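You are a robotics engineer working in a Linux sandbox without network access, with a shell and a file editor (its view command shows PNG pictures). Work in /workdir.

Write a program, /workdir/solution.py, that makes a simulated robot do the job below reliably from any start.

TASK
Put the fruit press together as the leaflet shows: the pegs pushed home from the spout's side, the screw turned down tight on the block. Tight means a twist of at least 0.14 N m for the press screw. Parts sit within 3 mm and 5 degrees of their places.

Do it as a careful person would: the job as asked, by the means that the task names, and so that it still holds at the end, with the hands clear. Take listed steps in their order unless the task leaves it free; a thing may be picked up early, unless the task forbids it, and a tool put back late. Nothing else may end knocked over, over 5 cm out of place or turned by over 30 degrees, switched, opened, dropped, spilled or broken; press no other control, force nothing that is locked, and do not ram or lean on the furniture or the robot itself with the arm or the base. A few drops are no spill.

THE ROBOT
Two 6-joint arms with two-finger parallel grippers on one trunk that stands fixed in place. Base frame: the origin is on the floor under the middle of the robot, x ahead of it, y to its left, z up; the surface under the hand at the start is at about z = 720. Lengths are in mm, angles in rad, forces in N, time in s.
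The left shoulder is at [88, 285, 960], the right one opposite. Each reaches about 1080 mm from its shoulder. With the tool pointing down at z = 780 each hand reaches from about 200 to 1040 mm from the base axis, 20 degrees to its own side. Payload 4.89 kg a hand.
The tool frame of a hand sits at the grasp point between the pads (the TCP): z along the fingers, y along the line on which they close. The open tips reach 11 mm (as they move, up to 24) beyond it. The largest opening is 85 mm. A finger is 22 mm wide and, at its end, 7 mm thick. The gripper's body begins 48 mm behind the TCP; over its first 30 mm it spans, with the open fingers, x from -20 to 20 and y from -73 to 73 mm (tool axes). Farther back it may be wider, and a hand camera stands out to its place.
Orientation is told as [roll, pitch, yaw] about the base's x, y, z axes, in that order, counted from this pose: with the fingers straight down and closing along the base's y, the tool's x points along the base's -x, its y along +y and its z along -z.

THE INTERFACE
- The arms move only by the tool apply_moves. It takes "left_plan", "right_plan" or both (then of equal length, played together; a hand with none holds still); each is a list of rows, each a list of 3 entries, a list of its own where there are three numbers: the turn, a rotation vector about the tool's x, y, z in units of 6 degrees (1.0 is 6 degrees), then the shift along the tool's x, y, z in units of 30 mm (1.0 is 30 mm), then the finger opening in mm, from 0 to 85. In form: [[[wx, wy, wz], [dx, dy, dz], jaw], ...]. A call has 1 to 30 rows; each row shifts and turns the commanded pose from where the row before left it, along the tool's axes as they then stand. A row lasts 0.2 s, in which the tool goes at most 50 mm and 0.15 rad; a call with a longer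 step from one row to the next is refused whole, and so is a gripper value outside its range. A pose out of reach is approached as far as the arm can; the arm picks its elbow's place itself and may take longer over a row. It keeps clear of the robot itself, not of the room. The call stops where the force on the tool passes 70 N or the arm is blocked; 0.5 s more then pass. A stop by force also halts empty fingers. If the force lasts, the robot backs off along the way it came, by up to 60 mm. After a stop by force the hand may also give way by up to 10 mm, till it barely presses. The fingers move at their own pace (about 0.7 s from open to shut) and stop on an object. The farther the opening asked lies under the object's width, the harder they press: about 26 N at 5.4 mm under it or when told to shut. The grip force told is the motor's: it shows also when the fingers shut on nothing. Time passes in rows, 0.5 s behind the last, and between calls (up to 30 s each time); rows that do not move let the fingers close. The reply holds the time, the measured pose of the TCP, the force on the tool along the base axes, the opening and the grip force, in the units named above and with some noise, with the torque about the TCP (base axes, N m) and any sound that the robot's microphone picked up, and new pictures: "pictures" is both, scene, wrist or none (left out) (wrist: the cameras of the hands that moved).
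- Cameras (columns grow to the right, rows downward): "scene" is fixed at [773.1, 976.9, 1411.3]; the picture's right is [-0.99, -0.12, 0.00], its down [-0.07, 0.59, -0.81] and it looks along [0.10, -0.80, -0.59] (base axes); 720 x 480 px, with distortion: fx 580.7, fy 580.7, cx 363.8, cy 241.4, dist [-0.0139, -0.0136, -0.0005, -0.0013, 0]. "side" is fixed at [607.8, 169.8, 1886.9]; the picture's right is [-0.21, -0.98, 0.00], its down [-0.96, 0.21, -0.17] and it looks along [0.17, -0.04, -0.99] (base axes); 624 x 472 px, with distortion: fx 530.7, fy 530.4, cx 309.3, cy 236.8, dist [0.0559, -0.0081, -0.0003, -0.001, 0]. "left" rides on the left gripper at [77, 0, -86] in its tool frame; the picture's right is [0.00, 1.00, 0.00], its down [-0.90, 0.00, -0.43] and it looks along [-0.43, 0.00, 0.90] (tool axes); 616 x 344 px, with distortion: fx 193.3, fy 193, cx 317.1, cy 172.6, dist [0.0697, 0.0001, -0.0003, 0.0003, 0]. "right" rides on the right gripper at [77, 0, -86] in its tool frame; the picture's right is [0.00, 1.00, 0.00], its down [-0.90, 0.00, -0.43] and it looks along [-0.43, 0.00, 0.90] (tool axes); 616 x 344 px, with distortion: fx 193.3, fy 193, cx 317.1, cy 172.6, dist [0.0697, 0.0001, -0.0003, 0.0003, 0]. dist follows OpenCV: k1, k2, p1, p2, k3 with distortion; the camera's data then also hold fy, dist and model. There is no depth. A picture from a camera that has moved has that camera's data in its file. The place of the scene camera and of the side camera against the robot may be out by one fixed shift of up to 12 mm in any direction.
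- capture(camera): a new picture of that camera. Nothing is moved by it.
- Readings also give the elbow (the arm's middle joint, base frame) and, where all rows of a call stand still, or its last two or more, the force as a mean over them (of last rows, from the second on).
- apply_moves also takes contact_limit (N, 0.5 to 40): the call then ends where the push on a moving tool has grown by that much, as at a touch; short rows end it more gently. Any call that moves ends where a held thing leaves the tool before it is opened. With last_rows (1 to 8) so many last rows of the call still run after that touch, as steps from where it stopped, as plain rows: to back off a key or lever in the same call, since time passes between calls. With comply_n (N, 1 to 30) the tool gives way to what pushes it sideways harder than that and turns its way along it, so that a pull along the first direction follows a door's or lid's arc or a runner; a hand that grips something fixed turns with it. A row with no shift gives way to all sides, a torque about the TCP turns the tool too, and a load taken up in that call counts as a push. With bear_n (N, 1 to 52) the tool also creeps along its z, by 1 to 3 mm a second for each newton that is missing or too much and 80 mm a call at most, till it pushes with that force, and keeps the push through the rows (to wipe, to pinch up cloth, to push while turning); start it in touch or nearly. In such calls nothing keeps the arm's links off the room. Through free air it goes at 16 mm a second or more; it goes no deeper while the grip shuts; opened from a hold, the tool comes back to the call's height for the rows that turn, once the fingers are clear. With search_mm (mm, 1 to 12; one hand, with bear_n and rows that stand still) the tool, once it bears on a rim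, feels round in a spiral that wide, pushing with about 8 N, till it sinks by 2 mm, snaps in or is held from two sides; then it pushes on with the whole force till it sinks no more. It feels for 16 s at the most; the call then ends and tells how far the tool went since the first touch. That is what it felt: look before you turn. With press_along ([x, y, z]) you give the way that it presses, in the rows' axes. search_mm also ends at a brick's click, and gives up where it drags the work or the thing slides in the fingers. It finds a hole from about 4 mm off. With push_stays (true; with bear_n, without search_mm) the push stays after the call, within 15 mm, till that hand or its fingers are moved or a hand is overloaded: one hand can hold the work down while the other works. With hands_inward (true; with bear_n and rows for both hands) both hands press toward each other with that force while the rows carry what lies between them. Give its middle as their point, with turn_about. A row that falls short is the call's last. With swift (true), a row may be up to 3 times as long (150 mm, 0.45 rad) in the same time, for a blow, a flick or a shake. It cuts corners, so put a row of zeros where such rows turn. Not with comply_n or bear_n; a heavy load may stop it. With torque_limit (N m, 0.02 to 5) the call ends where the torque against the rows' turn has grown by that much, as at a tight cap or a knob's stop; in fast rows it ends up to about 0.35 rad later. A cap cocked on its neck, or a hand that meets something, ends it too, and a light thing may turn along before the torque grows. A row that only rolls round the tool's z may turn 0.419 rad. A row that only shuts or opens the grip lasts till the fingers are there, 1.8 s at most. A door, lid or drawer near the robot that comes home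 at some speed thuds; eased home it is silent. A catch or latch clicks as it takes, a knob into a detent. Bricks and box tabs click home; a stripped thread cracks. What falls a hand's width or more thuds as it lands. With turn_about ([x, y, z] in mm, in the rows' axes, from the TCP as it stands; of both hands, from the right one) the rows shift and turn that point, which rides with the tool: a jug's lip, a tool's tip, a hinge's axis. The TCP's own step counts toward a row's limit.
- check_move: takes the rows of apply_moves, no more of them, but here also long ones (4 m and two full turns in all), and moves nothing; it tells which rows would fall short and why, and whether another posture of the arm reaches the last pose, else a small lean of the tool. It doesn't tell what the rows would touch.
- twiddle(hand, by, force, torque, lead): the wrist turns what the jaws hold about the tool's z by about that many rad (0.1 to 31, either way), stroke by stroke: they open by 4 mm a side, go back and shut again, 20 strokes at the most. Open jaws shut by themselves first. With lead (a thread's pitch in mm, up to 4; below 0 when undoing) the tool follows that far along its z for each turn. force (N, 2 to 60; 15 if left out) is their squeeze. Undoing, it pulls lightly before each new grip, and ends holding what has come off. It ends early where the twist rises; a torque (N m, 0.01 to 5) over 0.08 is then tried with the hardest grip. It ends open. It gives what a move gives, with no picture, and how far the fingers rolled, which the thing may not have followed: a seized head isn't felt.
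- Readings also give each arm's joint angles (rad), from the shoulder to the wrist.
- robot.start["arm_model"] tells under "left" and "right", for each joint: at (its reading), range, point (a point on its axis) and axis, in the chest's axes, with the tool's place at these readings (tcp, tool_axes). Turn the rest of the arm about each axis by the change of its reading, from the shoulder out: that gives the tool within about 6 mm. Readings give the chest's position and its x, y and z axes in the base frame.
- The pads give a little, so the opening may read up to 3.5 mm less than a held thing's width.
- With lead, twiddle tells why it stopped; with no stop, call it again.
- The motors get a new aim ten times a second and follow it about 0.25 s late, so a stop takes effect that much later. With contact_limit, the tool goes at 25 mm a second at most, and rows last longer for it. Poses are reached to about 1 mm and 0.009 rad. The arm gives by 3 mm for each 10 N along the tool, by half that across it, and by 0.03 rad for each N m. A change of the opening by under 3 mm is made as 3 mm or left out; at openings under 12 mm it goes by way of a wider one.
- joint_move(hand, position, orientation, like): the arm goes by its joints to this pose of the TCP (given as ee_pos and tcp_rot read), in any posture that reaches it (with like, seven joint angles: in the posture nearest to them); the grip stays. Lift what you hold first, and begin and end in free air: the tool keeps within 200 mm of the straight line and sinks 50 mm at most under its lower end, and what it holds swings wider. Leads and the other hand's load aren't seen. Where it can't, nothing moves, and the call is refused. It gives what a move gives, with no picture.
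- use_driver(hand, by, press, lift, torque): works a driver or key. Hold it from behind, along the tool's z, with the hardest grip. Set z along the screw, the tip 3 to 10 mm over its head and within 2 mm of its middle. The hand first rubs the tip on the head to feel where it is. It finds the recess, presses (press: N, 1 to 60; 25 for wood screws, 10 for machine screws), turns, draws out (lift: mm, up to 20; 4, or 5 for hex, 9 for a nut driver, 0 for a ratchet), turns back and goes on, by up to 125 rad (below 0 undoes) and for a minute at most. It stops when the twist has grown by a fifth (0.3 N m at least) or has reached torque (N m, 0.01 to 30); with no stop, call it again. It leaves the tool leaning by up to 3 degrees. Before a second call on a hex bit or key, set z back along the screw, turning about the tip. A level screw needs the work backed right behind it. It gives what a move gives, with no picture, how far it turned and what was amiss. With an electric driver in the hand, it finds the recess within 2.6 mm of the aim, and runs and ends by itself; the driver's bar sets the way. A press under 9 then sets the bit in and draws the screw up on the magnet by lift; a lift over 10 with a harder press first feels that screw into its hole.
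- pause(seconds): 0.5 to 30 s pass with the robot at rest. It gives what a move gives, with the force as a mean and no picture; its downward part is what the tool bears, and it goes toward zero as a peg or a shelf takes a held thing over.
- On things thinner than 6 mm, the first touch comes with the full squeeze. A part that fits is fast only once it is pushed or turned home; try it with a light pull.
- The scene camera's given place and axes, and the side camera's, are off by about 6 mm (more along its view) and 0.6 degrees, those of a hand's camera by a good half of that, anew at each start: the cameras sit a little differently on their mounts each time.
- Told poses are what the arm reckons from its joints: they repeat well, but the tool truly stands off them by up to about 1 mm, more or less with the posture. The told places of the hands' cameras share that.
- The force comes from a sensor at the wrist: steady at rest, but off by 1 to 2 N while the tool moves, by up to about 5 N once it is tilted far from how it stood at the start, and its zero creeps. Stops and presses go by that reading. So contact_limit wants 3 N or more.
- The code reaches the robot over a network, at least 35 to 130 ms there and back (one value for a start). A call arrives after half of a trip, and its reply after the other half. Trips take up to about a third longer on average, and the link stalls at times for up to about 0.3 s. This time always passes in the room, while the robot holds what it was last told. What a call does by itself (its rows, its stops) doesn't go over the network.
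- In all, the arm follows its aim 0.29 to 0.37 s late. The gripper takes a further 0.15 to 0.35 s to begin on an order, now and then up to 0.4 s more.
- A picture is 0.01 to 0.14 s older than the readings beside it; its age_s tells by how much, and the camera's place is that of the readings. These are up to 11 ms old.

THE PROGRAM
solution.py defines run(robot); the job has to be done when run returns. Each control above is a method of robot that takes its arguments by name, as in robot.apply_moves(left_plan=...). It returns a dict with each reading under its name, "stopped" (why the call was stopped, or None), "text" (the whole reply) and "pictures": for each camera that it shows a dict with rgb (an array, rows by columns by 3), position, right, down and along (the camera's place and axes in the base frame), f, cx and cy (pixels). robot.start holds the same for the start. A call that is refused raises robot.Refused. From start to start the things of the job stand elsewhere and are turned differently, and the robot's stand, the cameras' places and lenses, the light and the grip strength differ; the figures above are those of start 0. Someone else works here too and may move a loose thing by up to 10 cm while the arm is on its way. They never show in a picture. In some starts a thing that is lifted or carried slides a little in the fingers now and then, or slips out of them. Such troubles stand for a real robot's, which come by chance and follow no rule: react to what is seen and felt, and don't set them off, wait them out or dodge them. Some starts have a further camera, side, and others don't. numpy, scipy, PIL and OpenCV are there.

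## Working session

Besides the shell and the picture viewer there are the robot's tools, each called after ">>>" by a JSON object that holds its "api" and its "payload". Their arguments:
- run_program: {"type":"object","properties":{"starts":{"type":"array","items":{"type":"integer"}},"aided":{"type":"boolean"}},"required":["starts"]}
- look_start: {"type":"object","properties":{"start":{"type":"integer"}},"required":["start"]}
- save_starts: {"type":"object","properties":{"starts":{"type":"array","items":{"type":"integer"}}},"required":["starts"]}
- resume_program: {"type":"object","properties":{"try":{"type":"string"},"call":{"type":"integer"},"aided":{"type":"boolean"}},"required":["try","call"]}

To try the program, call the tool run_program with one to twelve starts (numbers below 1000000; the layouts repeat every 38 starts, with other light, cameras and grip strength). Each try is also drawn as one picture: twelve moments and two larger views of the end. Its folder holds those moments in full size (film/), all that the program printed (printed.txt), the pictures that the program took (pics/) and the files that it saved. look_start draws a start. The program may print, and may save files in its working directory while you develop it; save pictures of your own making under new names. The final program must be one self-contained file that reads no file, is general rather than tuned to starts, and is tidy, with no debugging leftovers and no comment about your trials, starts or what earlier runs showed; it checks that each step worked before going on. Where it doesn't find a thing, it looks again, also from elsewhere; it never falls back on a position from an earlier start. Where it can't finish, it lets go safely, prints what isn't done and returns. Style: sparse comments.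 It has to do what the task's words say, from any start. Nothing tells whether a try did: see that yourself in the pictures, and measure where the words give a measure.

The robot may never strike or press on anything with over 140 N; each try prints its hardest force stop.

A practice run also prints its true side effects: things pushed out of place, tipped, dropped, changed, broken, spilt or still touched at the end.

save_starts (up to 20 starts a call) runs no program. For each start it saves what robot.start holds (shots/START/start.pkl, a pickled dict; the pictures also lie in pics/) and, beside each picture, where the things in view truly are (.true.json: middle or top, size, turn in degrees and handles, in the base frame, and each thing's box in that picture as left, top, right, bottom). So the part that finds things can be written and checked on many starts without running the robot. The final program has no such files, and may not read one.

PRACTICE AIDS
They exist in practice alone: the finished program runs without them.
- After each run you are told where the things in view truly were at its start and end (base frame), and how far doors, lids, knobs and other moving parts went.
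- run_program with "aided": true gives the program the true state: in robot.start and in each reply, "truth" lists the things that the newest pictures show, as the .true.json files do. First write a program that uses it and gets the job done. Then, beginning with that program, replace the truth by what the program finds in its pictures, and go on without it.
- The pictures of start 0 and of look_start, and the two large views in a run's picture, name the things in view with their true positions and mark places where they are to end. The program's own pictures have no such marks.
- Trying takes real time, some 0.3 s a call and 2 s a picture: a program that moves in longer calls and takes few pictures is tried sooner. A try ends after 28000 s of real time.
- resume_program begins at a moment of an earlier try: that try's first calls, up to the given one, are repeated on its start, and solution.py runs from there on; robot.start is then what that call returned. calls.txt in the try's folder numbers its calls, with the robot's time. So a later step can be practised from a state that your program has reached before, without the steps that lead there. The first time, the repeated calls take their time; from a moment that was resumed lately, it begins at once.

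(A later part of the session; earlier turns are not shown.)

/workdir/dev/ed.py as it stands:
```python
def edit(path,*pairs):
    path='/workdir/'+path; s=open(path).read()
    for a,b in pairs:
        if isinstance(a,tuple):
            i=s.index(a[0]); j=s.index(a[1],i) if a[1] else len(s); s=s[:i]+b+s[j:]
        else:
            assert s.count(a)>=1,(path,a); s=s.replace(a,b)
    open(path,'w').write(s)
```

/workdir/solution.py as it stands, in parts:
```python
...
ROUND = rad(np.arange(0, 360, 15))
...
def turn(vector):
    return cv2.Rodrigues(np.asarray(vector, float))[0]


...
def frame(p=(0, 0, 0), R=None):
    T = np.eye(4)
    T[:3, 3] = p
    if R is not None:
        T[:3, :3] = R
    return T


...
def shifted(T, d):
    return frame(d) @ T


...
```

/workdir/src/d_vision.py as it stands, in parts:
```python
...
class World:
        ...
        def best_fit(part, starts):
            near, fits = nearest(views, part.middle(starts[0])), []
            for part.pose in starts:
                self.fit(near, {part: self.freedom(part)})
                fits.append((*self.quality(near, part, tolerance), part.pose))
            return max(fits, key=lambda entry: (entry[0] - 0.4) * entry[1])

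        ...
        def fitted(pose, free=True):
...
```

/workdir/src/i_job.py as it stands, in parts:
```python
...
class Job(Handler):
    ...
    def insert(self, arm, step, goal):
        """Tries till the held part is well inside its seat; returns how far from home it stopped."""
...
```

```bash
cd /workdir && sed -n 1440,1970p solution.py
```

```text
    def feel(self, arm, goal, force, step=2.0):
        """Goes toward the goal until something is touched; returns the way that is left."""
        arm.aim = arm.pose
        self.line(arm, goal, step, contact_limit=force)
        arm.aim = arm.pose
        return gap(arm.pose, goal)[0]

    def pinch(self, arm, part, grip):
        """Goes the last bit to the part and shuts the fingers on it."""
        goal = part.pose @ grip.tool
        if self.feel(arm, backed(goal, 6), 8, 5) > 4 or self.feel(arm, goal, 6) > 3:
            self.move(arm, backed(goal, APPROACH))
            raise Trouble(f"the fingers met something above the {part.kind}")
        self.set_jaw(arm, 0)
        if not max(grip.width - 8, 1.5) < arm.width < grip.width + 6:
            self.set_jaw(arm, grip.opening)
            self.move(arm, backed(goal, APPROACH))
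            raise Trouble(f"the {part.kind} was not caught")
        offset = apply(inv(goal), arm.pose[:3, 3]) * (1, 0, 1)
        part.hand_over(arm, arm.pose @ inv(grip.tool @ frame(offset)))
        arm.held, arm.held_width, arm.held_grip = part, arm.width, part.local

    def draw_out(self, arm):
        """Draws the held part along the table if something overhangs it."""
        def room(shifts):
            return self.clearance(arm, [shifted(arm.pose, d) for d in shifts], arm.width, arm.held).min()

        least = min(room([0 * Z]) - 2, 1)
        if room(np.linspace(0, Z * LIFT, 12)) < least:
            for pull in (turn(Z * side) @ (length, 0, 1.5) for length in (20, 40, 65) for side in ROUND):
                if room([*np.linspace(0, pull, 8), *np.linspace(pull, pull + Z * LIFT, 12)]) > least:
                    return self.move(arm, shifted(arm.pose, pull), 5)

    def take(self, part, plan, lift=LIFT):
        arm, grip = plan.arm, plan.grip
        self.park(self.other(arm))
        self.failed.append((arm, part.pose @ grip.tool))
        for _ in range(3):
            before = part.pose @ grip.tool
            self.travel(arm, backed(before, APPROACH), grip.opening)
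            self.confirm(arm, part)
            if np.less(gap(before, part.pose @ grip.tool), (4, 0.07)).all():
                break
        arm.held_from = part.pose
        self.pinch(arm, part, grip)
        self.failed.pop()
        if lift == LIFT:
            self.draw_out(arm)
        self.move(arm, shifted(arm.pose, Z * lift), 12)
        self.look_at_load(arm)

    def look_at_load(self, arm, proof=0.25):
        """Measures how the part sits in the fingers; it is taken to have slid only if that fits clearly better."""
        part, view = arm.held, self.see(arm)
        part.local = arm.held_grip
        fast, pivot = part.pose, part.pivot()
        self.world.fit([view], {part: HELD_FAST}, (3, 2, 2, 1.5))
        slides, freedom = [frame(Z * sunk, turn(Y * tilt)) for sunk, tilt in ((0, 0), (8, 0), (2, -0.1), (2, 0.1))], SLID
        if part is self.base:
            slides, freedom = slides + [spin(X, tilt) for tilt in (-0.18, -0.09, 0.09, 0.18)], SAGGED
        slid, gain = self.world.rival(view, part, [pivot @ T @ inv(pivot) @ fast for T in slides], freedom)
        if gain > proof:
            part.pose = slid
            arm.held_grip = part.local
        return view

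    def let_go(self, arm):
        arm.held.hand_over(None, arm.held.pose)
        arm.held, arm.aim = None, arm.pose
        self.set_jaw(arm, arm.width + 12)
        self.move(arm, backed(arm.pose, 35), 15)

    def put_down(self, arm, pose):
        part = arm.held
        self.travel(arm, shifted(pose, Z * 20) @ inv(part.local))
        self.look_at_load(arm)
        self.settle(arm, shifted(pose, Z * 14) @ inv(part.local))
        for _ in range(2):
            left = self.feel(arm, shifted(pose, Z * -6) @ inv(part.local), 8 if part is self.base else 4, 1.5)
            if left < 9:
                break
        self.let_go(arm)
        halfway = part.kind in HALFWAY and pose[2, 2] < 0.5
        part.pose = self.world.propped(part) if halfway else self.world.rested(part)
        self.confirm(arm, part)

    def move_aside(self, part, usable, halfway=False):
        """Puts the part on a free spot of the table from which usable(pose) holds, if there is one."""
        if not self.plan(part, spot_on_table(part, shifted(part.pose, Z * 5))):
            return False
        for pose in self.free_spots(part, self.world.propped(part) if halfway else self.world.rested(part)):
            spot = spot_on_table(part, pose)
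            plan = usable(pose) and self.plan(part, spot)
            if plan:
                self.take(part, plan)
                self.put_down(plan.arm, spot.goals[plan.goal])
                return True
        return False

    def prop_up(self, part):
        """Puts a part that has fallen over into a pose from which one more grip can set it upright."""
        def can_be_righted(pose):
            goals = [flat(*part.middle(pose)[:2], self.world.z, yaw) for yaw in ROUND[::2]]
            return self.plan(part, Seat(goals, Z * 25, None), pose)

        return part.kind in HALFWAY and part.pose[2, 2] < 0.5 and self.move_aside(part, can_be_righted, True)

    def make_room(self, part):
        """Moves the nearest thing that may be moved away from the part."""
        points = apply(part.pose, part.shape.points)
        others = [(p.distance(points).min(), p) for p in self.loose() if p is not part and p.kind != "stand"]
        for distance, other in sorted(others, key=lambda entry: entry[0]):
            if distance < 70 and self.move_aside(other, lambda T: part.distance(apply(T, other.shape.points)).min() > 70):
                return True
        return False

    def fetch(self, parts, seat, lift=LIFT):
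        """Takes one of the parts in a grip that suits the seat, if need be by way of a handier spot."""
        for _ in range(5):
            plans = [(plan, part) for part in parts for plan in [self.plan(part, seat)] if plan]
            if plans:
                plan, part = max(plans, key=lambda entry: entry[0].score)
                self.take(part, plan, lift)
                return plan
            if not any(self.move_aside(part, functools.partial(self.plan, part, seat)) for part in parts):
                if not any(map(self.prop_up, parts)) and not any(map(self.make_room, parts)):
                    break
        self.doubted = parts
        raise Trouble(f"there is no way to take the {parts[0].kind}")


# ---------------------------------------------------------------- the job

def post_wish(grip):
    """The camera should look from the side of the short tenon."""
    return np.inf if grip.width < 24 else 8 * (grip.tool[2, 0] >= 0)


def peg_wish(grip):
    """The hand leans toward the tip with its camera behind, so that it sees the hole."""
    lean = np.degrees(np.arcsin(grip.tool[0, 2]))
    return abs(lean - 22) / 2 if 10 < lean < 35 and grip.tool[0, 0] < 0 and grip.width > 12 else np.inf


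def beam_wish(grip):
    return 0 if grip.cost < 20 else np.inf


def screw_wish(grip):
    """By the knob, with the camera on the side of the tip."""
    return 0 if grip.width > 40 and grip.tool[2, 0] < -0.3 and grip.tool[2, 2] < 0.05 else np.inf


class Step:
    """A part's place in the base's frame, the way out of it, and how far out the part first meets its seat."""

    def __init__(self, name, spot, turns, way, mouth, wish=None):
        self.name, self.kind, self.spot, self.turns = name, name.split()[-1], np.array(spot, float), turns
        self.way, self.mouth, self.wish = way, mouth, wish
        self.leeway = 2.2 if self.kind in ("peg", "basket") else 6.0


ENDS = (POST_X, -POST_X)
BEAM_FOOT = POST_FOOT + SHOULDER
HALF_TURNS = [np.eye(4), spin(Z, np.pi)]
ANY_TURN = [spin(Z, a) for a in ROUND]


def peg_steps(name, hole):
    return [Step(name, (x, SIDE_Y, POST_FOOT + hole), [spin(Z, -np.pi / 2)], Y, PEG_SHAFT, peg_wish) for x in ENDS]


STEPS = [
    *[Step("post", (x, 0, POST_FOOT), HALF_TURNS, Z, SILL_TOP - POST_FOOT, post_wish) for x in ENDS[::-1]],
    *peg_steps("lower peg", LOW_HOLE),
    Step("basket", (0, 0, PAN_FLOOR), ANY_TURN, Z, PAN_TOP - PAN_FLOOR),
    Step("block", (0, 0, PAN_FLOOR + PULP_TOP), ANY_TURN, Z, BASKET_TOP - PULP_TOP),
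    Step("beam", (0, 0, BEAM_FOOT), HALF_TURNS, Z, 230 - SHOULDER, beam_wish),
    *peg_steps("upper peg", HIGH_HOLE),
    Step("screw", (0, 0, BEAM_FOOT + NUT_TOP - SCREW_TIP), ANY_TURN, Z, SCREW_TIP, screw_wish)]

# Where to try in turn when a part misses its seat: shifts along and across the pads in mm, a turn in degrees.
SEARCH = [(0, 0, 0), (0, 0, 0), (2.2, 0, 0), (-2.2, 0, 0), (0, 2.2, 0), (0, -2.2, 0), (4.4, 0, 0), (-4.4, 0, 0),
          (2, 2, 1), (-2, -2, -1), (-2, 2, -1), (2, -2, 1)]
TIGHT = 0.235
# How a fitted part sags, the play that it has in its seat, and the ways in which it may have missed its place.
LOOSENESS = collections.defaultdict(
    lambda: (np.eye(4), np.zeros(6), np.array([0, 0, 8, 0, 0, 0.0])),
    basket=(np.eye(4), np.zeros(6), np.array([5, 5, 1, 0, 0, 0.0])),
    peg=(frame(Z * -0.6, turn(Y * -0.042)), np.array([0.6, 0, 0, 0, 0, 2.5]), np.array([0, 8, 0, 0, 0, 0.0])))


@functools.lru_cache(None)
def low_balls():
    """The parts of the hand that come near the table while the lower pegs go in."""
    balls = hand_balls(30)
    balls = balls[balls[:, 3] > 10]
    poses = [frame((x, y, 52), pointing(-np.pi / 2, rad(25))) for x in ENDS for y in (50, 85, 120)]
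    balls = np.vstack([np.c_[apply(T, balls[:, :3]), balls[:, 3]] for T in poses])
    return balls[balls[:, 2] - balls[:, 3] < 100]


def headroom(site, P):
    """How tall a thing may be at these points without hindering the work at this site."""
    P = apply(inv(site), np.concatenate([P[..., :2], np.full_like(P[..., :1], site[2, 3])], -1))[..., :2]
    room = np.where(np.hypot(np.maximum(np.abs(P[..., 0]) - POST_X, 0), P[..., 1]) < 94, 0.0, 300.0)
    for *centre, height, r in low_balls():
        room = np.where(norm(P - centre, axis=-1) < r + 12, np.minimum(room, height - r - 12), room)
    return room


class Job(Handler):
    def __init__(self, robot):
        super().__init__(robot)
        self.placed = self.tight = False

    def fitted(self, step):
        return next((p for p in self.world.parts if p.step is step), None)

    def seat(self, step, site=None):
        site = self.base.pose if site is None else site
        place = site @ frame(step.spot)
        return Seat([place @ T for T in step.turns], site[:3, :3] @ step.way * (step.mouth + 14), step.wish)

    # ------------------------------------------------------------ the place of work

    def reach_at(self, site):
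        """The least slack that the arms have in the hardest poses of the job."""
        def slack(arm, spots, lean, yaw=-np.pi / 2):
            return min(arm.slack(site @ frame(spot, pointing(yaw, rad(lean)))) for spot in spots)

        posts = slack(self.left, [(x, 0, z) for x in ENDS for z in (132, 190)], 55)
        beam = max(slack(self.left, [(0, 0, 280)], 0, yaw) for yaw in (0, np.pi))
        pegs = min(max(slack(arm, [(x, 45, z), (x, 110, z)], 22) for arm in self.arms) for x in ENDS for z in (50, 240))
        return min(posts, beam, pegs, max(slack(arm, [(0, 0, 355)], 0) for arm in self.arms))

    def in_the_way(self, site):
        loose = [(p, apply(p.pose, p.shape.points)) for p in self.loose()]
        return [p for p, P in loose if (headroom(site, P) < P[:, 2] - site[2, 3]).any()]

    def choose_site(self):
        """A place for the base, spout toward the robot, that the arms reach and where little is in the way."""
        world, options = self.world, []
        grid = itertools.product(range(690, 860, 15), range(-140, 200, 20), rad((60, 75, 90, 105)))
        for site in [self.base.pose] + [flat(x, y, world.z, yaw) for x, y, yaw in grid]:
            feet = apply(site, [(a, b, 0) for a in (-67, 67) for b in (-80, 80)])
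            corners = apply(site, [(a, b, 0) for a in (-140, 0, 140) for b in (-90, 0, 200)])
            reach = self.reach_at(site)
            if reach > 12 and lookup(world.inland, feet).min() > 30 and lookup(world.fixture_gap, corners).min() > 50:
                cost = sum({"peg": 1.0, "stand": 20.0}.get(p.kind, 1.5) for p in self.in_the_way(site))
                options.append((cost - min(reach, 30) / 20 - (site is self.base.pose), site))
        if not options:
            raise Trouble("there is no room to work")
        return min(options, key=lambda option: option[0])[1]

    def set_base(self):
        if self.base.pose is None:
            raise Trouble("the base is not to be found")
        stays = self.placed and (self.reach_at(self.base.pose) > 0 or self.fitted(STEPS[4]))
        site = self.base.pose if stays else self.choose_site()
        self.ceiling = headroom(site, GRID)
        moves = site is not self.base.pose
        for part in sorted(self.in_the_way(site), key=lambda p: p.middle()[0]):
            if part.kind != "stand" and not self.move_aside(part, functools.partial(self.handy, part, site)) and moves:
                raise Trouble(f"the {part.kind} is in the way")
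        if moves:
            self.put_down(self.fetch([self.base], spot_on_table(self.base, site), 14).arm, site)
        self.placed = True

    def handy(self, part, site, pose):
        """Whether the part can be taken from that pose to its place in a press at the site."""
        before, self.base.pose = self.base.pose, site
        plan = self.plan(part, self.seat(next(s for s in STEPS if s.kind == part.kind)), pose)
        self.base.pose = before
        return plan

    # ------------------------------------------------------------ fitting a part

    def sight_press(self, view):
        if self.world.quality([view], self.base)[1] > 6:
            before = self.base.pose
            self.world.fit([view], {self.base: STANDING})
            score, weight = self.world.quality([view], self.base)
            if score < 0.35:
                self.base.pose = before
                if weight > 10:
                    raise Trouble("the press is not where it was")

    def line_up(self, arm, step, goal, proof):
        """Brings the held part in front of its seat, by sight."""
        def wanted(out):
            seat = self.seat(step)
            return shifted(seat.goals[goal], unit(seat.entry) * (step.mouth + out))

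        part = arm.held
        # The beam hides the press from the camera, so the first look is taken from beside it.
        aside = self.base.pose[:3, 1] * (48 if step.kind == "beam" else 0)
        self.travel(arm, shifted(wanted(14), aside) @ inv(part.local))
        for number in range(4):
            view = self.look_at_load(arm, proof)
            if number == 0 or step.kind != "beam":
                self.sight_press(view)
            d, a = gap(part.pose, wanted(7))
            if d < 2 and a < rad(1.5):
                break
            self.move(arm, wanted(7) @ inv(part.local))

    def push(self, arm, home, way, mouth):
        """Feels its way toward home, giving way sideways; returns how far from home it stopped."""
        self.settle(arm, shifted(home, way * (mouth + 4)))
        self.rest()
        zero, aside, out = arm.force, np.zeros(3), mouth + 4
        while out > -3.5:
            out -= 1.5 if out > mouth - 7 or out < 5 else min(4.0, out - 3)
            for _ in range(4):
                self.line(arm, shifted(home, way * out + aside))
                force = arm.force - zero
                across = force - way * (force @ way)
                if norm(across) < 1.8:
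                    break
                aside = aside + across * min(0.2, 0.8 / norm(across))
            if force @ way > 2.2:
                break
        left = (arm.pose - home)[:3, 3] @ way
        return left

    def insert(self, arm, step, goal):
        """Tries till the held part is well inside its seat; returns how far from home it stopped."""
        for number, (a, b, twist) in enumerate(SEARCH):
            self.line_up(arm, step, goal, 0.12 if number else 0.25)
            seat = self.seat(step)
            way = unit(seat.entry)
            along = unit(np.cross(way, arm.pose[:3, 1])) if step.kind != "peg" else Z
            place = seat.goals[goal]
            place = frame(place[:3, 3] + along * a + np.cross(way, along) * b, turn(way * rad(twist)) @ place[:3, :3])
            home = place @ inv(arm.held.local)
            left = self.push(arm, home, way, step.mouth)
            if left < (22 if step.kind == "peg" else min(step.mouth - 10, 15)):
                return left
            self.move(arm, shifted(home, way * (step.mouth + 8)), 10)
        raise Trouble(f"the {step.name} does not go in")

    def misfit(self, arm, part):
        """Looks at a fitted part; returns how far it is from its place, and how well it is seen there."""
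        view, step = self.see(arm), part.step
        self.sight_press(view)
        seat = self.seat(step)
        sag, play, error = LOOSENESS[step.kind]
        part.pose = min(seat.goals, key=lambda T: gap(T, part.pose)[1]) @ sag
        self.world.fit([view], {part: play}, (4, 3, 2, 1.5))
        place = part.pose
        starts = [shifted(place, unit(seat.entry) * out) for out in range(0, int(step.mouth) - 12, 7)]
        pose, gain = self.world.rival(view, part, starts, play + error)
        off = (pose - place)[:3, 3]
        if gain > 0.1 and (norm(off) if step.kind == "basket" else off @ unit(seat.entry)) > step.leeway:
            part.pose = pose
            if step.kind != "peg" and self.world.quality([view], part)[0] < 0.4:
                part.pose = place
        return gap(place, part.pose)[0], self.world.quality([view], part)[0]

    def see_peg_home(self, peg, felt=0.0):
        """Looks at a fitted peg and, while it stands out, pushes it on with the shut finger tips."""
        def touching():
            place = self.seat(peg.step).goals[0]
            axes = pointing(heading(place[:, 0]), rad(22))
            return frame(apply(place, (-PEG_HEAD, 0, -2)), axes) @ frame((11, 0, -tip_reach(0)))

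        way, step = self.base.pose[:3, 1], peg.step
        arm = max(self.arms, key=lambda a: (min(a.slack(touching()), 10), -gap(a.pose, touching())[0]))
        self.park(self.other(arm))
        for last in (False, False, True):
            self.travel(arm, backed(shifted(touching(), way * -22), 40), 30)
            out, score = self.misfit(arm, peg)
            out = max(out, felt) if score > 0.42 else 36
            if out < step.leeway or last:
                break
            self.travel(arm, shifted(touching(), way * (out + 10)), 0)
            felt = self.push(arm, touching(), way, out + 4)
            self.move(arm, shifted(arm.pose, way * 10))
        if score < 0.3:
            peg.hand_over(None, None)
            raise Trouble(f"the {step.name} is not in its hole")

    def fit_part(self, step):
        parts, lift = [p for p in self.loose() if p.kind == step.kind], LIFT
        if not parts:
            raise Trouble(f"the {step.name} is not to be found")
        for extra in (0, 0, 3):
            _, arm, _, goal = self.fetch(parts, self.seat(step), lift)
            part = arm.held
            left = self.insert(arm, step, goal)
            self.let_go(arm)
            part.hand_over(self.base, self.seat(step).goals[goal], step)
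            if step.kind == "peg":
                return self.see_peg_home(part, left)
            if self.misfit(arm, part)[0] < step.leeway + extra:
                return
            part.hand_over(None, part.pose)
            parts, lift = [part], step.mouth + 10
        raise Trouble(f"the {step.name} does not sit in its place")

    # ------------------------------------------------------------ the screw

    def tighten(self):
        screw = self.fitted(STEPS[-1])
        arm = max(self.arms, key=lambda a: a.slack(self.base.pose @ frame((0, 0, 355), pointing(-np.pi / 2))))
        self.park(self.other(arm))

        def over(height=0.0):
            """The hand at the knob, rolled back as far as it goes, with the pads along two of the knob's sides."""
            T = frame(apply(screw.pose, Z * (KNOB + tip_reach(50) - 12 + height)), pointing(heading(screw.pose[:, 1])))
            return T @ spin(Z, np.ceil((arm.solve(T)[0][5] - rad(165)) / rad(60)) * rad(60))

        self.travel(arm, over(35), 72)
        self.sight_press(self.see(arm))
        try:
            for _ in range(12):
                back = arm.solve(over())[0][5] - arm.solve(arm.aim)[0][5]
                self.play({arm: [arm.aim @ spin(Z, -a) for a in np.linspace(0, back, 2 + int(abs(back) / 0.35))[1:]]})
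                if self.feel(arm, over(), 8, 5) > 4:
                    raise Trouble("the fingers met something above the knob")
                self.rest()
                zero = arm.torque[2]
                self.set_jaw(arm, 0)
                if arm.width < 40:
                    raise Trouble("the knob was not caught")
                self.tight = self.stroke(arm, screw, zero)
                if self.tight:
                    return
                self.set_jaw(arm, 72)
            raise Trouble("the screw does not get tight")
        finally:
            self.set_jaw(arm, 72)
            self.move(arm, backed(arm.pose, 35), 15)

    def stroke(self, arm, screw, zero):
        """Turns the screw by 240 degrees, in small steps when it nears the block; tells whether it is tight."""
        turned, stopped = 0, None
        while turned < 240:
            spare = screw.local[2, 3] - (PAN_FLOOR + PULP_TOP + BLOCK_TOP)
            gentle = spare < 5.5 or arm.torque[2] - zero > 0.12 or stopped
            rows, angle = (1, 4) if gentle else (int(min(6, (240 - turned) / 10, (spare - 5) * 4.5)) or 1, 10)
            plan = [[[0, 0, angle / 6], [0, 0, 0], 0]] * rows
            before = arm.pose
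            reply = self.robot.apply_moves(pictures="none", bear_n=4, torque_limit=0.3, **{arm.name + "_plan": plan})
            stopped = self.note(reply)["stopped"]
            arm.aim = arm.pose
            roll = rotvec(before[:3, :3].T @ arm.pose[:3, :3])[2]
            screw.pose = screw.pose @ frame(Z * -PITCH * roll / (2 * np.pi), turn(-Z * roll))
            turned += rows * angle
            if gentle and (arm.torque[2] - zero > TIGHT or stopped and "torque" in stopped):
                if not -10 < spare < 9:
                    raise Trouble("the screw binds, but not on the block")
                return True
        return False

    # ------------------------------------------------------------ the whole

    def free_hands(self):
        for arm in self.arms:
            if arm.held:
                self.put_down(arm, arm.held_from)

    def look_in_seat(self, step):
        """A part that slipped just over its seat may have fallen into it."""
        goals = self.seat(step).goals
        for part in [p for p in self.world.parts if p.kind == step.kind and not p.carrier]:
            if part.pose is None and step.kind in ("basket", "block"):
                part.pose = goals[0]
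                self.world.trace(self.inspect(part), part, goals[:1], 0.48)
            for goal in goals:
                if part.pose is not None and np.less(gap(goal, part.pose), (3, 0.15)).all():
                    return part.hand_over(self.base, goal, step)

    def assemble(self):
        self.free_hands()
        self.take_stock()
        if self.placed and self.base.pose is not None and not self.fitted(STEPS[-1]):
            self.look_in_seat(next(step for step in STEPS if not self.fitted(step)))
        self.set_base()
        for step in STEPS:
            if not self.fitted(step):
                self.fit_part(step)
        if not self.tight:
            self.tighten()
        for step in STEPS[::-1]:
            if step.kind == "peg":
                self.see_peg_home(self.fitted(step))

    def withdraw(self):
        """Sets down what is still held and takes both hands away."""
        for arm in self.arms:
                if arm.held:
                    self.put_down(arm, arm.held_from)
                if arm.held:
                    self.feel(arm, shifted(arm.pose, Z * (self.world.z - arm.pose[2, 3])), 5, 3)
                    self.let_go(arm)
                self.park(arm)

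    def missing(self):
        """What is not done."""
        def off(step):
            part = self.fitted(step)
            return not part or step.kind != "screw" and gap(part.pose, self.seat(step).goals[0])[0] > 3

        return [step.name for step in STEPS if off(step)] + ["tightening"] * (not self.tight)

    def work(self):
        for _ in range(12):
            try:
                self.assemble()
                break
            except Exception as trouble:
                print("Setback:", trouble)
        self.withdraw()
        print("Not done: " + ", ".join(self.missing()) if self.missing() else "The press is put together.")


def run(robot):
    Job(robot).work()
```

```bash
cd /workdir && python3 - <<'E'
import sys; sys.path.insert(0,'dev')
from ed import edit
edit('src/i_job.py',('''        left = (arm.pose - home)[:3, 3] @ way
        log("  push", out, left, force, aside)
        return left
''','''        log("  push", out, (arm.pose - home)[:3, 3] @ way, force, aside)
        return (arm.pose - home)[:3, 3] @ way
'''))
E
python3 dev/final.py; awk 'length>125{print FILENAME": "FNR": "$0}' solution.py
```

```text
unused in edges {'eye'}
unused in edges {'eye'}
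never read: set()
long lines: 3 lines 1961
solution.py: 845:                     score, weight, pose = best_fit(part, [pose] + [shifted(pose, turn(Z * (yaw + a)) @ X * 9) for a in ROUND[::6]])
solution.py: 861:         return np.dstack([table * (1 - bare), ndimage.minimum_filter(bare, 7)]).astype(np.float32) * (view.room > 4)[..., None]
solution.py: 929:             best = max([best] + [fitted(best[1] @ frame(shape.middle) @ T @ frame(-shape.middle)) for T in turns], key=by_score)
```

```bash
cd /workdir && python3 - <<'E'
import sys; sys.path.insert(0,'dev')
from ed import edit
edit('src/d_vision.py',('''                    score, weight, pose = best_fit(part, [pose] + [shifted(pose, turn(Z * (yaw + a)) @ X * 9) for a in ROUND[::6]])
''','''                    nudged = [shifted(pose, turn(Z * (yaw + a)) @ X * 9) for a in ROUND[::6]]
                    score, weight, pose = best_fit(part, [pose] + nudged)
'''),
('''        return np.dstack([table * (1 - bare), ndimage.minimum_filter(bare, 7)]).astype(np.float32) * (view.room > 4)[..., None]
''','''        both = np.dstack([table * (1 - bare), ndimage.minimum_filter(bare, 7)]).astype(np.float32)
        return both * (view.room > 4)[..., None]
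'''),
('''            best = max([best] + [fitted(best[1] @ frame(shape.middle) @ T @ frame(-shape.middle)) for T in turns], key=by_score)
''','''            fits = [fitted(best[1] @ frame(shape.middle) @ T @ frame(-shape.middle)) for T in turns]
            best = max([best] + fits, key=by_score)
'''))
E
python3 dev/final.py; python3 -c "import solution; print('ok')"; cp solution.py dev/final_036.py; grep -n "#" solution.py | grep -v -- "-----"
```

```text
unused in edges {'eye'}
unused in edges {'eye'}
never read: set()
long lines: 0 lines 1964
ok
277:# Which way may be up while a part that has fallen over is turned back: the beam on an end, round parts on their side.
468:# The way in which the colour changes from one material to another; by hue where shade or shine may mislead.
476:# Expected deviations of a pose: three shifts in mm, three turns in hundredths of a radian.
484:# The share of its edges by which a part counts as found.
1162:# x, y (for the left arm), height over the table, yaw and lean in degrees.
1288:# Poses in which a part may end, the shift from which it gets there, and an extra cost for each grip.
1326:                # The fingers only just span a basket, and only between its hoops or at its very bottom.
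1625:# Where to try in turn when a part misses its seat: shifts along and across the pads in mm, a turn in degrees.
1629:# How a fitted part sags, the play that it has in its seat, and the ways in which it may have missed its place.
1739:        # The beam hides the press from the camera, so the first look is taken from beside it.
```

>>> {"api": "run_program", "payload": {"starts": [116,119,122,125,128,131,134,137,140,143,146,149], "aided": false}}

```text
start 116: the program ran to its end; ended at 1080 s after 731 calls; force stops 0; side effects: none; picture: runs/036_start116/film.png
truly, at the start (base frame, mm): press base middle [987.0, -37.0, 764.0], turned 91.0 degrees; press post middle [924.0, 198.0, 738.0], turned -74.0 degrees; press post middle [921.0, 354.0, 738.0], turned -76.0 degrees; press peg middle [685.0, 206.0, 728.0], turned -104.0 degrees; press peg middle [682.0, 132.0, 728.0], turned -61.0 degrees; press peg middle [834.0, 94.0, 728.0], turned -60.0 degrees; press peg middle [825.0, -124.0, 728.0], turned -106.0 degrees; slatted basket middle [681.0, -170.0, 760.0], turned 88.0 degrees; pressing block middle [819.0, -20.0, 743.0], turned -77.0 degrees; press beam middle [854.0, 484.0, 739.0], turned 168.0 degrees; press screw middle [826.0, -329.0, 737.0], turned -29.0 degrees; screw block middle [790.0, -240.0, 740.0], turned -90.0 degrees
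truly, at the end (base frame, mm): press base middle [778.0, 60.0, 764.0], turned -120.0 degrees; press post middle [732.0, -20.0, 853.0], turned -121.0 degrees; press post middle [826.0, 139.0, 853.0], turned -121.0 degrees; press peg middle [814.0, 145.0, 754.0], turned -119.0 degrees; press peg middle [720.0, -13.0, 754.0], turned -119.0 degrees; press peg middle [815.0, 145.0, 944.0], turned -121.0 degrees; press peg middle [720.0, -13.0, 944.0], turned -119.0 degrees; slatted basket middle [779.0, 60.0, 827.0], turned 101.0 degrees; pressing block middle [779.0, 59.0, 865.0], turned -63.0 degrees; press beam middle [779.0, 59.0, 929.0], turned 59.0 degrees; press screw middle [779.0, 59.0, 948.0], turned -160.0 degrees
Setback: the basket is not where it was
The press is put together.

start 119: the program ran to its end; ended at 837 s after 583 calls; force stops 0; side effects: none; picture: runs/036_start119/film.png
truly, at the start (base frame, mm): press base middle [856.0, 37.0, 764.0], turned -62.0 degrees; press post middle [724.0, 239.0, 738.0], turned -83.0 degrees; press post middle [713.0, 325.0, 738.0], turned -91.0 degrees; press peg middle [631.0, 143.0, 728.0], turned -88.0 degrees; press peg middle [638.0, 67.0, 728.0], turned -92.0 degrees; press peg middle [648.0, 2.0, 728.0], turned -92.0 degrees; press peg middle [630.0, -67.0, 728.0], turned -85.0 degrees; slatted basket middle [913.0, -218.0, 760.0], turned 137.0 degrees; pressing block middle [789.0, -183.0, 743.0], turned -179.0 degrees; press beam middle [701.0, 510.0, 739.0], turned -91.0 degrees; press screw middle [898.0, -369.0, 737.0], turned -146.0 degrees; screw block middle [740.0, -290.0, 740.0], turned -90.0 degrees
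truly, at the end (base frame, mm): press base middle [794.0, 39.0, 764.0], turned -76.0 degrees; press post middle [818.0, -50.0, 853.0], turned -76.0 degrees; press post middle [773.0, 128.0, 853.0], turned -76.0 degrees; press peg middle [805.0, -53.0, 944.0], turned -76.0 degrees; press peg middle [760.0, 125.0, 944.0], turned -74.0 degrees; press peg middle [758.0, 125.0, 754.0], turned -78.0 degrees; press peg middle [804.0, -53.0, 754.0], turned -77.0 degrees; slatted basket middle [796.0, 40.0, 827.0], turned 151.0 degrees; pressing block middle [796.0, 38.0, 865.0], turned -163.0 degrees; press beam middle [796.0, 40.0, 929.0], turned -76.0 degrees; press screw middle [796.0, 40.0, 948.0], turned -143.0 degrees
The press is put together.

start 122: the program ran to its end; ended at 948 s after 617 calls; force stops 0; side effects: none; picture: runs/036_start122/film.png
truly, at the start (base frame, mm): press base middle [882.0, 62.0, 764.0], turned -87.0 degrees; press post middle [795.0, 230.0, 738.0], turned -92.0 degrees; press post middle [764.0, 323.0, 738.0], turned -103.0 degrees; press peg middle [714.0, 135.0, 728.0], turned -115.0 degrees; press peg middle [726.0, 71.0, 728.0], turned -68.0 degrees; press peg middle [690.0, 18.0, 728.0], turned -86.0 degrees; press peg middle [681.0, -65.0, 728.0], turned -90.0 degrees; slatted basket middle [1012.0, -278.0, 760.0], turned 93.0 degrees; pressing block middle [1048.0, -68.0, 743.0], turned 99.0 degrees; press beam middle [770.0, 440.0, 739.0], turned -4.0 degrees; press screw middle [851.0, -169.0, 737.0], turned 82.0 degrees; screw block middle [790.0, -290.0, 740.0], turned -90.0 degrees
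truly, at the end (base frame, mm): press base middle [748.0, -60.0, 764.0], turned -120.0 degrees; press post middle [795.0, 19.0, 853.0], turned -120.0 degrees; press post middle [704.0, -141.0, 853.0], turned -120.0 degrees; press peg middle [783.0, 25.0, 944.0], turned -116.0 degrees; press peg middle [691.0, -134.0, 944.0], turned -120.0 degrees; press peg middle [692.0, -133.0, 754.0], turned -121.0 degrees; press peg middle [783.0, 26.0, 754.0], turned -118.0 degrees; slatted basket middle [749.0, -59.0, 827.0], turned 108.0 degrees; pressing block middle [748.0, -60.0, 865.0], turned 69.0 degrees; press beam middle [749.0, -61.0, 929.0], turned -120.0 degrees; press screw middle [749.0, -61.0, 948.0], turned -157.0 degrees
The press is put together.

start 125: the program ran to its end; ended at 916 s after 628 calls; force stops 0; side effects: none; picture: runs/036_start125/film.png
truly, at the start (base frame, mm): press base middle [1005.0, -112.0, 764.0], turned 113.0 degrees; press post middle [767.0, 166.0, 738.0], turned -99.0 degrees; press post middle [784.0, 230.0, 738.0], turned -89.0 degrees; press peg middle [655.0, 78.0, 728.0], turned -72.0 degrees; press peg middle [667.0, 29.0, 728.0], turned -90.0 degrees; press peg middle [772.0, -97.0, 728.0], turned -91.0 degrees; press peg middle [653.0, -77.0, 728.0], turned -78.0 degrees; slatted basket middle [632.0, -346.0, 760.0], turned 119.0 degrees; pressing block middle [794.0, 15.0, 743.0], turned 40.0 degrees; press beam middle [732.0, 363.0, 739.0], turned 5.0 degrees; press screw middle [881.0, -347.0, 737.0], turned -41.0 degrees; screw block middle [740.0, -340.0, 740.0], turned -90.0 degrees
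truly, at the end (base frame, mm): press base middle [779.0, -39.0, 764.0], turned -121.0 degrees; press post middle [734.0, -119.0, 853.0], turned -121.0 degrees; press post middle [828.0, 40.0, 853.0], turned -121.0 degrees; press peg middle [722.0, -111.0, 944.0], turned -120.0 degrees; press peg middle [816.0, 46.0, 944.0], turned -118.0 degrees; press peg middle [722.0, -111.0, 754.0], turned -122.0 degrees; press peg middle [815.0, 47.0, 754.0], turned -119.0 degrees; slatted basket middle [781.0, -39.0, 827.0], turned 149.0 degrees; pressing block middle [781.0, -40.0, 865.0], turned 23.0 degrees; press beam middle [781.0, -39.0, 929.0], turned 59.0 degrees; press screw middle [781.0, -39.0, 948.0], turned -163.0 degrees
The press is put together.

start 128: the program ran to its end; ended at 917 s after 587 calls; force stops 0; side effects: none; picture: runs/036_start128/film.png
truly, at the start (base frame, mm): press base middle [886.0, 87.0, 764.0], turned -88.0 degrees; press post middle [790.0, 287.0, 738.0], turned -82.0 degrees; press post middle [733.0, 356.0, 738.0], turned -92.0 degrees; press peg middle [662.0, 203.0, 728.0], turned -68.0 degrees; press peg middle [679.0, 152.0, 728.0], turned -91.0 degrees; press peg middle [679.0, 104.0, 728.0], turned -95.0 degrees; press peg middle [667.0, 9.0, 728.0], turned -89.0 degrees; slatted basket middle [944.0, -118.0, 760.0], turned 166.0 degrees; pressing block middle [634.0, -112.0, 743.0], turned 99.0 degrees; press beam middle [842.0, 543.0, 739.0], turned 173.0 degrees; press screw middle [974.0, -267.0, 737.0], turned 83.0 degrees; screw block middle [740.0, -240.0, 740.0], turned -90.0 degrees
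truly, at the end (base frame, mm): press base middle [824.0, 141.0, 764.0], turned -90.0 degrees; press post middle [824.0, 49.0, 853.0], turned -90.0 degrees; press post middle [826.0, 233.0, 853.0], turned -91.0 degrees; press peg middle [811.0, 50.0, 944.0], turned -93.0 degrees; press peg middle [813.0, 234.0, 944.0], turned -91.0 degrees; press peg middle [810.0, 48.0, 754.0], turned -88.0 degrees; press peg middle [811.0, 232.0, 754.0], turned -89.0 degrees; slatted basket middle [825.0, 141.0, 827.0], turned -180.0 degrees; pressing block middle [825.0, 141.0, 865.0], turned 129.0 degrees; press beam middle [826.0, 141.0, 929.0], turned 89.0 degrees; press screw middle [826.0, 141.0, 948.0], turned -132.0 degrees
The press is put together.

start 131: the program ran to its end; ended at 1082 s after 699 calls; force stops 0; side effects: none; picture: runs/036_start131/film.png
truly, at the start (base frame, mm): press base middle [801.0, -41.0, 764.0], turned -92.0 degrees; press post middle [730.0, 151.0, 738.0], turned -88.0 degrees; press post middle [783.0, 212.0, 738.0], turned -82.0 degrees; press peg middle [653.0, 35.0, 728.0], turned -56.0 degrees; press peg middle [641.0, -29.0, 728.0], turned -101.0 degrees; press peg middle [640.0, -186.0, 728.0], turned -95.0 degrees; press peg middle [645.0, -101.0, 728.0], turned -61.0 degrees; slatted basket middle [753.0, -266.0, 760.0], turned -170.0 degrees; pressing block middle [951.0, -314.0, 743.0], turned 91.0 degrees; press beam middle [709.0, 333.0, 739.0], turned -158.0 degrees; press screw middle [691.0, -487.0, 737.0], turned -150.0 degrees; screw block middle [690.0, -390.0, 740.0], turned -90.0 degrees
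truly, at the end (base frame, mm): press base middle [778.0, -38.0, 764.0], turned -89.0 degrees; press post middle [778.0, 53.0, 853.0], turned -90.0 degrees; press post middle [780.0, -131.0, 853.0], turned -90.0 degrees; press peg middle [766.0, -130.0, 755.0], turned -90.0 degrees; press peg middle [764.0, 54.0, 754.0], turned -91.0 degrees; press peg middle [765.0, -131.0, 944.0], turned -90.0 degrees; press peg middle [764.0, 54.0, 944.0], turned -91.0 degrees; slatted basket middle [779.0, -38.0, 827.0], turned -154.0 degrees; pressing block middle [779.0, -38.0, 865.0], turned 106.0 degrees; press beam middle [779.0, -39.0, 929.0], turned 90.0 degrees; press screw middle [779.0, -39.0, 948.0], turned -161.0 degrees; screw block middle [690.0, -390.0, 740.0], turned -90.0 degrees
Setback: the basket slipped out of the right hand
The press is put together.

start 134: the program ran to its end; ended at 891 s after 612 calls; force stops 0; side effects: none; picture: runs/036_start134/film.png
truly, at the start (base frame, mm): press base middle [826.0, 54.0, 764.0], turned 104.0 degrees; press post middle [782.0, 245.0, 738.0], turned -97.0 degrees; press post middle [748.0, 305.0, 738.0], turned -90.0 degrees; press peg middle [618.0, 174.0, 728.0], turned -104.0 degrees; press peg middle [653.0, 113.0, 728.0], turned -92.0 degrees; press peg middle [629.0, 36.0, 728.0], turned -101.0 degrees; press peg middle [647.0, -53.0, 728.0], turned -106.0 degrees; slatted basket middle [766.0, -185.0, 760.0], turned 18.0 degrees; pressing block middle [619.0, -162.0, 743.0], turned 37.0 degrees; press beam middle [790.0, 449.0, 739.0], turned 44.0 degrees; press screw middle [888.0, -296.0, 737.0], turned 180.0 degrees; screw block middle [690.0, -290.0, 740.0], turned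 -90.0 degrees
truly, at the end (base frame, mm): press base middle [794.0, 80.0, 764.0], turned -106.0 degrees; press post middle [821.0, 168.0, 853.0], turned -106.0 degrees; press post middle [771.0, -9.0, 853.0], turned -106.0 degrees; press peg middle [757.0, -6.0, 944.0], turned -104.0 degrees; press peg middle [807.0, 172.0, 944.0], turned -105.0 degrees; press peg middle [807.0, 173.0, 754.0], turned -108.0 degrees; press peg middle [758.0, -4.0, 755.0], turned -105.0 degrees; slatted basket middle [797.0, 80.0, 827.0], turned 32.0 degrees; pressing block middle [796.0, 79.0, 865.0], turned 53.0 degrees; press beam middle [796.0, 80.0, 929.0], turned 74.0 degrees; press screw middle [796.0, 80.0, 948.0], turned -145.0 degrees
Setback: the base is not where it was
The press is put together.

start 137: the program ran to its end; ended at 943 s after 641 calls; force stops 0; side effects: none; picture: runs/036_start137/film.png
truly, at the start (base frame, mm): press base middle [878.0, 8.0, 764.0], turned -86.0 degrees; press post middle [810.0, 183.0, 738.0], turned -91.0 degrees; press post middle [824.0, 273.0, 738.0], turned -96.0 degrees; press peg middle [723.0, 95.0, 728.0], turned -85.0 degrees; press peg middle [693.0, 53.0, 728.0], turned -94.0 degrees; press peg middle [708.0, -19.0, 728.0], turned -88.0 degrees; press peg middle [691.0, -83.0, 728.0], turned -118.0 degrees; slatted basket middle [936.0, -321.0, 760.0], turned -89.0 degrees; pressing block middle [843.0, -188.0, 743.0], turned -36.0 degrees; press beam middle [829.0, 407.0, 739.0], turned 164.0 degrees; press screw middle [678.0, -347.0, 737.0], turned -129.0 degrees; screw block middle [790.0, -340.0, 740.0], turned -90.0 degrees
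truly, at the end (base frame, mm): press base middle [839.0, 180.0, 764.0], turned -75.0 degrees; press post middle [865.0, 91.0, 853.0], turned -75.0 degrees; press post middle [816.0, 269.0, 853.0], turned -75.0 degrees; press peg middle [851.0, 87.0, 944.0], turned -75.0 degrees; press peg middle [804.0, 266.0, 944.0], turned -76.0 degrees; press peg middle [803.0, 265.0, 754.0], turned -73.0 degrees; press peg middle [851.0, 88.0, 754.0], turned -76.0 degrees; slatted basket middle [839.0, 181.0, 827.0], turned 13.0 degrees; pressing block middle [840.0, 179.0, 865.0], turned -125.0 degrees; press beam middle [841.0, 180.0, 929.0], turned 105.0 degrees; press screw middle [841.0, 180.0, 948.0], turned -143.0 degrees
Setback: the post is not where it was
The press is put together.

start 140: the program ran to its end; ended at 886 s after 600 calls; force stops 0; side effects: none; picture: runs/036_start140/film.png
truly, at the start (base frame, mm): press base middle [823.0, 117.0, 764.0], turned -98.0 degrees; press post middle [804.0, 292.0, 738.0], turned -92.0 degrees; press post middle [769.0, 349.0, 738.0], turned -91.0 degrees; press peg middle [664.0, 218.0, 728.0], turned -94.0 degrees; press peg middle [629.0, 116.0, 728.0], turned -84.0 degrees; press peg middle [662.0, 63.0, 728.0], turned -102.0 degrees; press peg middle [650.0, -6.0, 728.0], turned -72.0 degrees; slatted basket middle [992.0, -265.0, 760.0], turned -54.0 degrees; pressing block middle [665.0, -118.0, 743.0], turned 120.0 degrees; press beam middle [803.0, 453.0, 739.0], turned 21.0 degrees; press screw middle [813.0, -350.0, 737.0], turned -37.0 degrees; screw block middle [740.0, -240.0, 740.0], turned -90.0 degrees
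truly, at the end (base frame, mm): press base middle [807.0, 82.0, 764.0], turned -105.0 degrees; press post middle [784.0, -8.0, 853.0], turned -105.0 degrees; press post middle [833.0, 170.0, 853.0], turned -105.0 degrees; press peg middle [819.0, 174.0, 944.0], turned -107.0 degrees; press peg middle [771.0, -4.0, 754.0], turned -103.0 degrees; press peg middle [819.0, 173.0, 755.0], turned -105.0 degrees; press peg middle [770.0, -5.0, 944.0], turned -104.0 degrees; slatted basket middle [809.0, 82.0, 827.0], turned -24.0 degrees; pressing block middle [809.0, 81.0, 865.0], turned 135.0 degrees; press beam middle [808.0, 81.0, 929.0], turned 75.0 degrees; press screw middle [808.0, 81.0, 948.0], turned -162.0 degrees
Setback: the left arm was stopped on its way
The press is put together.

start 143: the program ran to its end; ended at 885 s after 617 calls; force stops 0; side effects: none; picture: runs/036_start143/film.png
truly, at the start (base frame, mm): press base middle [865.0, 63.0, 764.0], turned -92.0 degrees; press post middle [816.0, 236.0, 738.0], turned -95.0 degrees; press post middle [793.0, 331.0, 738.0], turned -84.0 degrees; press peg middle [714.0, 146.0, 728.0], turned -120.0 degrees; press peg middle [684.0, 71.0, 728.0], turned -84.0 degrees; press peg middle [707.0, 2.0, 728.0], turned -92.0 degrees; press peg middle [711.0, -35.0, 728.0], turned -87.0 degrees; slatted basket middle [939.0, -335.0, 760.0], turned 128.0 degrees; pressing block middle [685.0, -118.0, 743.0], turned 158.0 degrees; press beam middle [792.0, 505.0, 739.0], turned 74.0 degrees; press screw middle [818.0, -148.0, 737.0], turned 98.0 degrees; screw block middle [790.0, -290.0, 740.0], turned -90.0 degrees
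truly, at the end (base frame, mm): press base middle [824.0, 119.0, 764.0], turned -75.0 degrees; press post middle [802.0, 209.0, 853.0], turned -76.0 degrees; press post middle [848.0, 31.0, 853.0], turned -76.0 degrees; press peg middle [835.0, 28.0, 754.0], turned -77.0 degrees; press peg middle [788.0, 206.0, 755.0], turned -76.0 degrees; press peg middle [789.0, 206.0, 944.0], turned -75.0 degrees; press peg middle [835.0, 28.0, 944.0], turned -76.0 degrees; slatted basket middle [824.0, 120.0, 827.0], turned 157.0 degrees; pressing block middle [825.0, 119.0, 865.0], turned 174.0 degrees; press beam middle [825.0, 120.0, 929.0], turned 104.0 degrees; press screw middle [825.0, 120.0, 948.0], turned -144.0 degrees
The press is put together.

start 146: the program ran to its end; ended at 1116 s after 718 calls; force stops 0; side effects: none; picture: runs/036_start146/film.png
truly, at the start (base frame, mm): press base middle [884.0, -71.0, 764.0], turned 89.0 degrees; press post middle [783.0, 130.0, 738.0], turned -89.0 degrees; press post middle [791.0, 197.0, 738.0], turned -89.0 degrees; press peg middle [703.0, 83.0, 728.0], turned -91.0 degrees; press peg middle [686.0, -39.0, 728.0], turned -90.0 degrees; press peg middle [736.0, 13.0, 728.0], turned -102.0 degrees; press peg middle [709.0, -141.0, 728.0], turned -95.0 degrees; slatted basket middle [867.0, -292.0, 760.0], turned 93.0 degrees; pressing block middle [689.0, -217.0, 743.0], turned -157.0 degrees; press beam middle [884.0, 388.0, 739.0], turned 96.0 degrees; press screw middle [684.0, -379.0, 737.0], turned -141.0 degrees; screw block middle [790.0, -390.0, 740.0], turned -90.0 degrees
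truly, at the end (base frame, mm): press base middle [793.0, 181.0, 764.0], turned -75.0 degrees; press post middle [771.0, 270.0, 853.0], turned -76.0 degrees; press post middle [818.0, 92.0, 853.0], turned -76.0 degrees; press peg middle [805.0, 88.0, 944.0], turned -75.0 degrees; press peg middle [805.0, 89.0, 755.0], turned -76.0 degrees; press peg middle [758.0, 267.0, 754.0], turned -77.0 degrees; press peg middle [758.0, 266.0, 944.0], turned -72.0 degrees; slatted basket middle [794.0, 180.0, 827.0], turned 137.0 degrees; pressing block middle [795.0, 181.0, 865.0], turned -126.0 degrees; press beam middle [795.0, 181.0, 929.0], turned 104.0 degrees; press screw middle [795.0, 181.0, 948.0], turned -83.0 degrees
Setback: the post slipped out of the right hand
Setback: the screw slipped out of the right hand
The press is put together.

start 149: the program ran to its end; ended at 1010 s after 671 calls; force stops 0; side effects: none; picture: runs/036_start149/film.png
truly, at the start (base frame, mm): press base middle [855.0, 14.0, 764.0], turned -93.0 degrees; press post middle [913.0, 200.0, 738.0], turned -92.0 degrees; press post middle [877.0, 261.0, 738.0], turned -98.0 degrees; press peg middle [683.0, 88.0, 728.0], turned -63.0 degrees; press peg middle [693.0, 18.0, 728.0], turned -105.0 degrees; press peg middle [710.0, -28.0, 728.0], turned -92.0 degrees; press peg middle [806.0, -160.0, 728.0], turned -84.0 degrees; slatted basket middle [1021.0, -143.0, 760.0], turned -13.0 degrees; pressing block middle [679.0, -291.0, 743.0], turned 171.0 degrees; press beam middle [808.0, 373.0, 739.0], turned 168.0 degrees; press screw middle [663.0, -184.0, 736.0], turned -150.0 degrees; screw block middle [790.0, -340.0, 740.0], turned -90.0 degrees
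truly, at the end (base frame, mm): press base middle [822.0, 140.0, 764.0], turned -90.0 degrees; press post middle [823.0, 49.0, 853.0], turned -90.0 degrees; press post middle [824.0, 232.0, 853.0], turned -90.0 degrees; press peg middle [810.0, 233.0, 944.0], turned -91.0 degrees; press peg middle [810.0, 233.0, 754.0], turned -92.0 degrees; press peg middle [809.0, 48.0, 754.0], turned -89.0 degrees; press peg middle [808.0, 49.0, 944.0], turned -90.0 degrees; slatted basket middle [824.0, 140.0, 827.0], turned 3.0 degrees; pressing block middle [823.0, 141.0, 865.0], turned -160.0 degrees; press beam middle [823.0, 141.0, 929.0], turned 89.0 degrees; press screw middle [823.0, 141.0, 948.0], turned -143.0 degrees
Setback: the post is not where it was
The press is put together.
```

```bash
cd /workdir && cmp solution.py dev/final_036.py && echo same; ls runs/036_start140; head -5 runs/036_start140/calls.txt; grep -n -i "stop\|reach\|block" runs/036_start140/calls.txt | head -40; cat runs/036_start140/printed.txt
```

```text
same
calls.txt
film
film.png
pics
printed.txt
solution.py
1 3.3 s apply_moves
2 5.5 s apply_moves
3 5.5 s capture
4 8.9 s apply_moves
5 8.9 s capture
Setback: the left arm was stopped on its way
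The press is put together.
```

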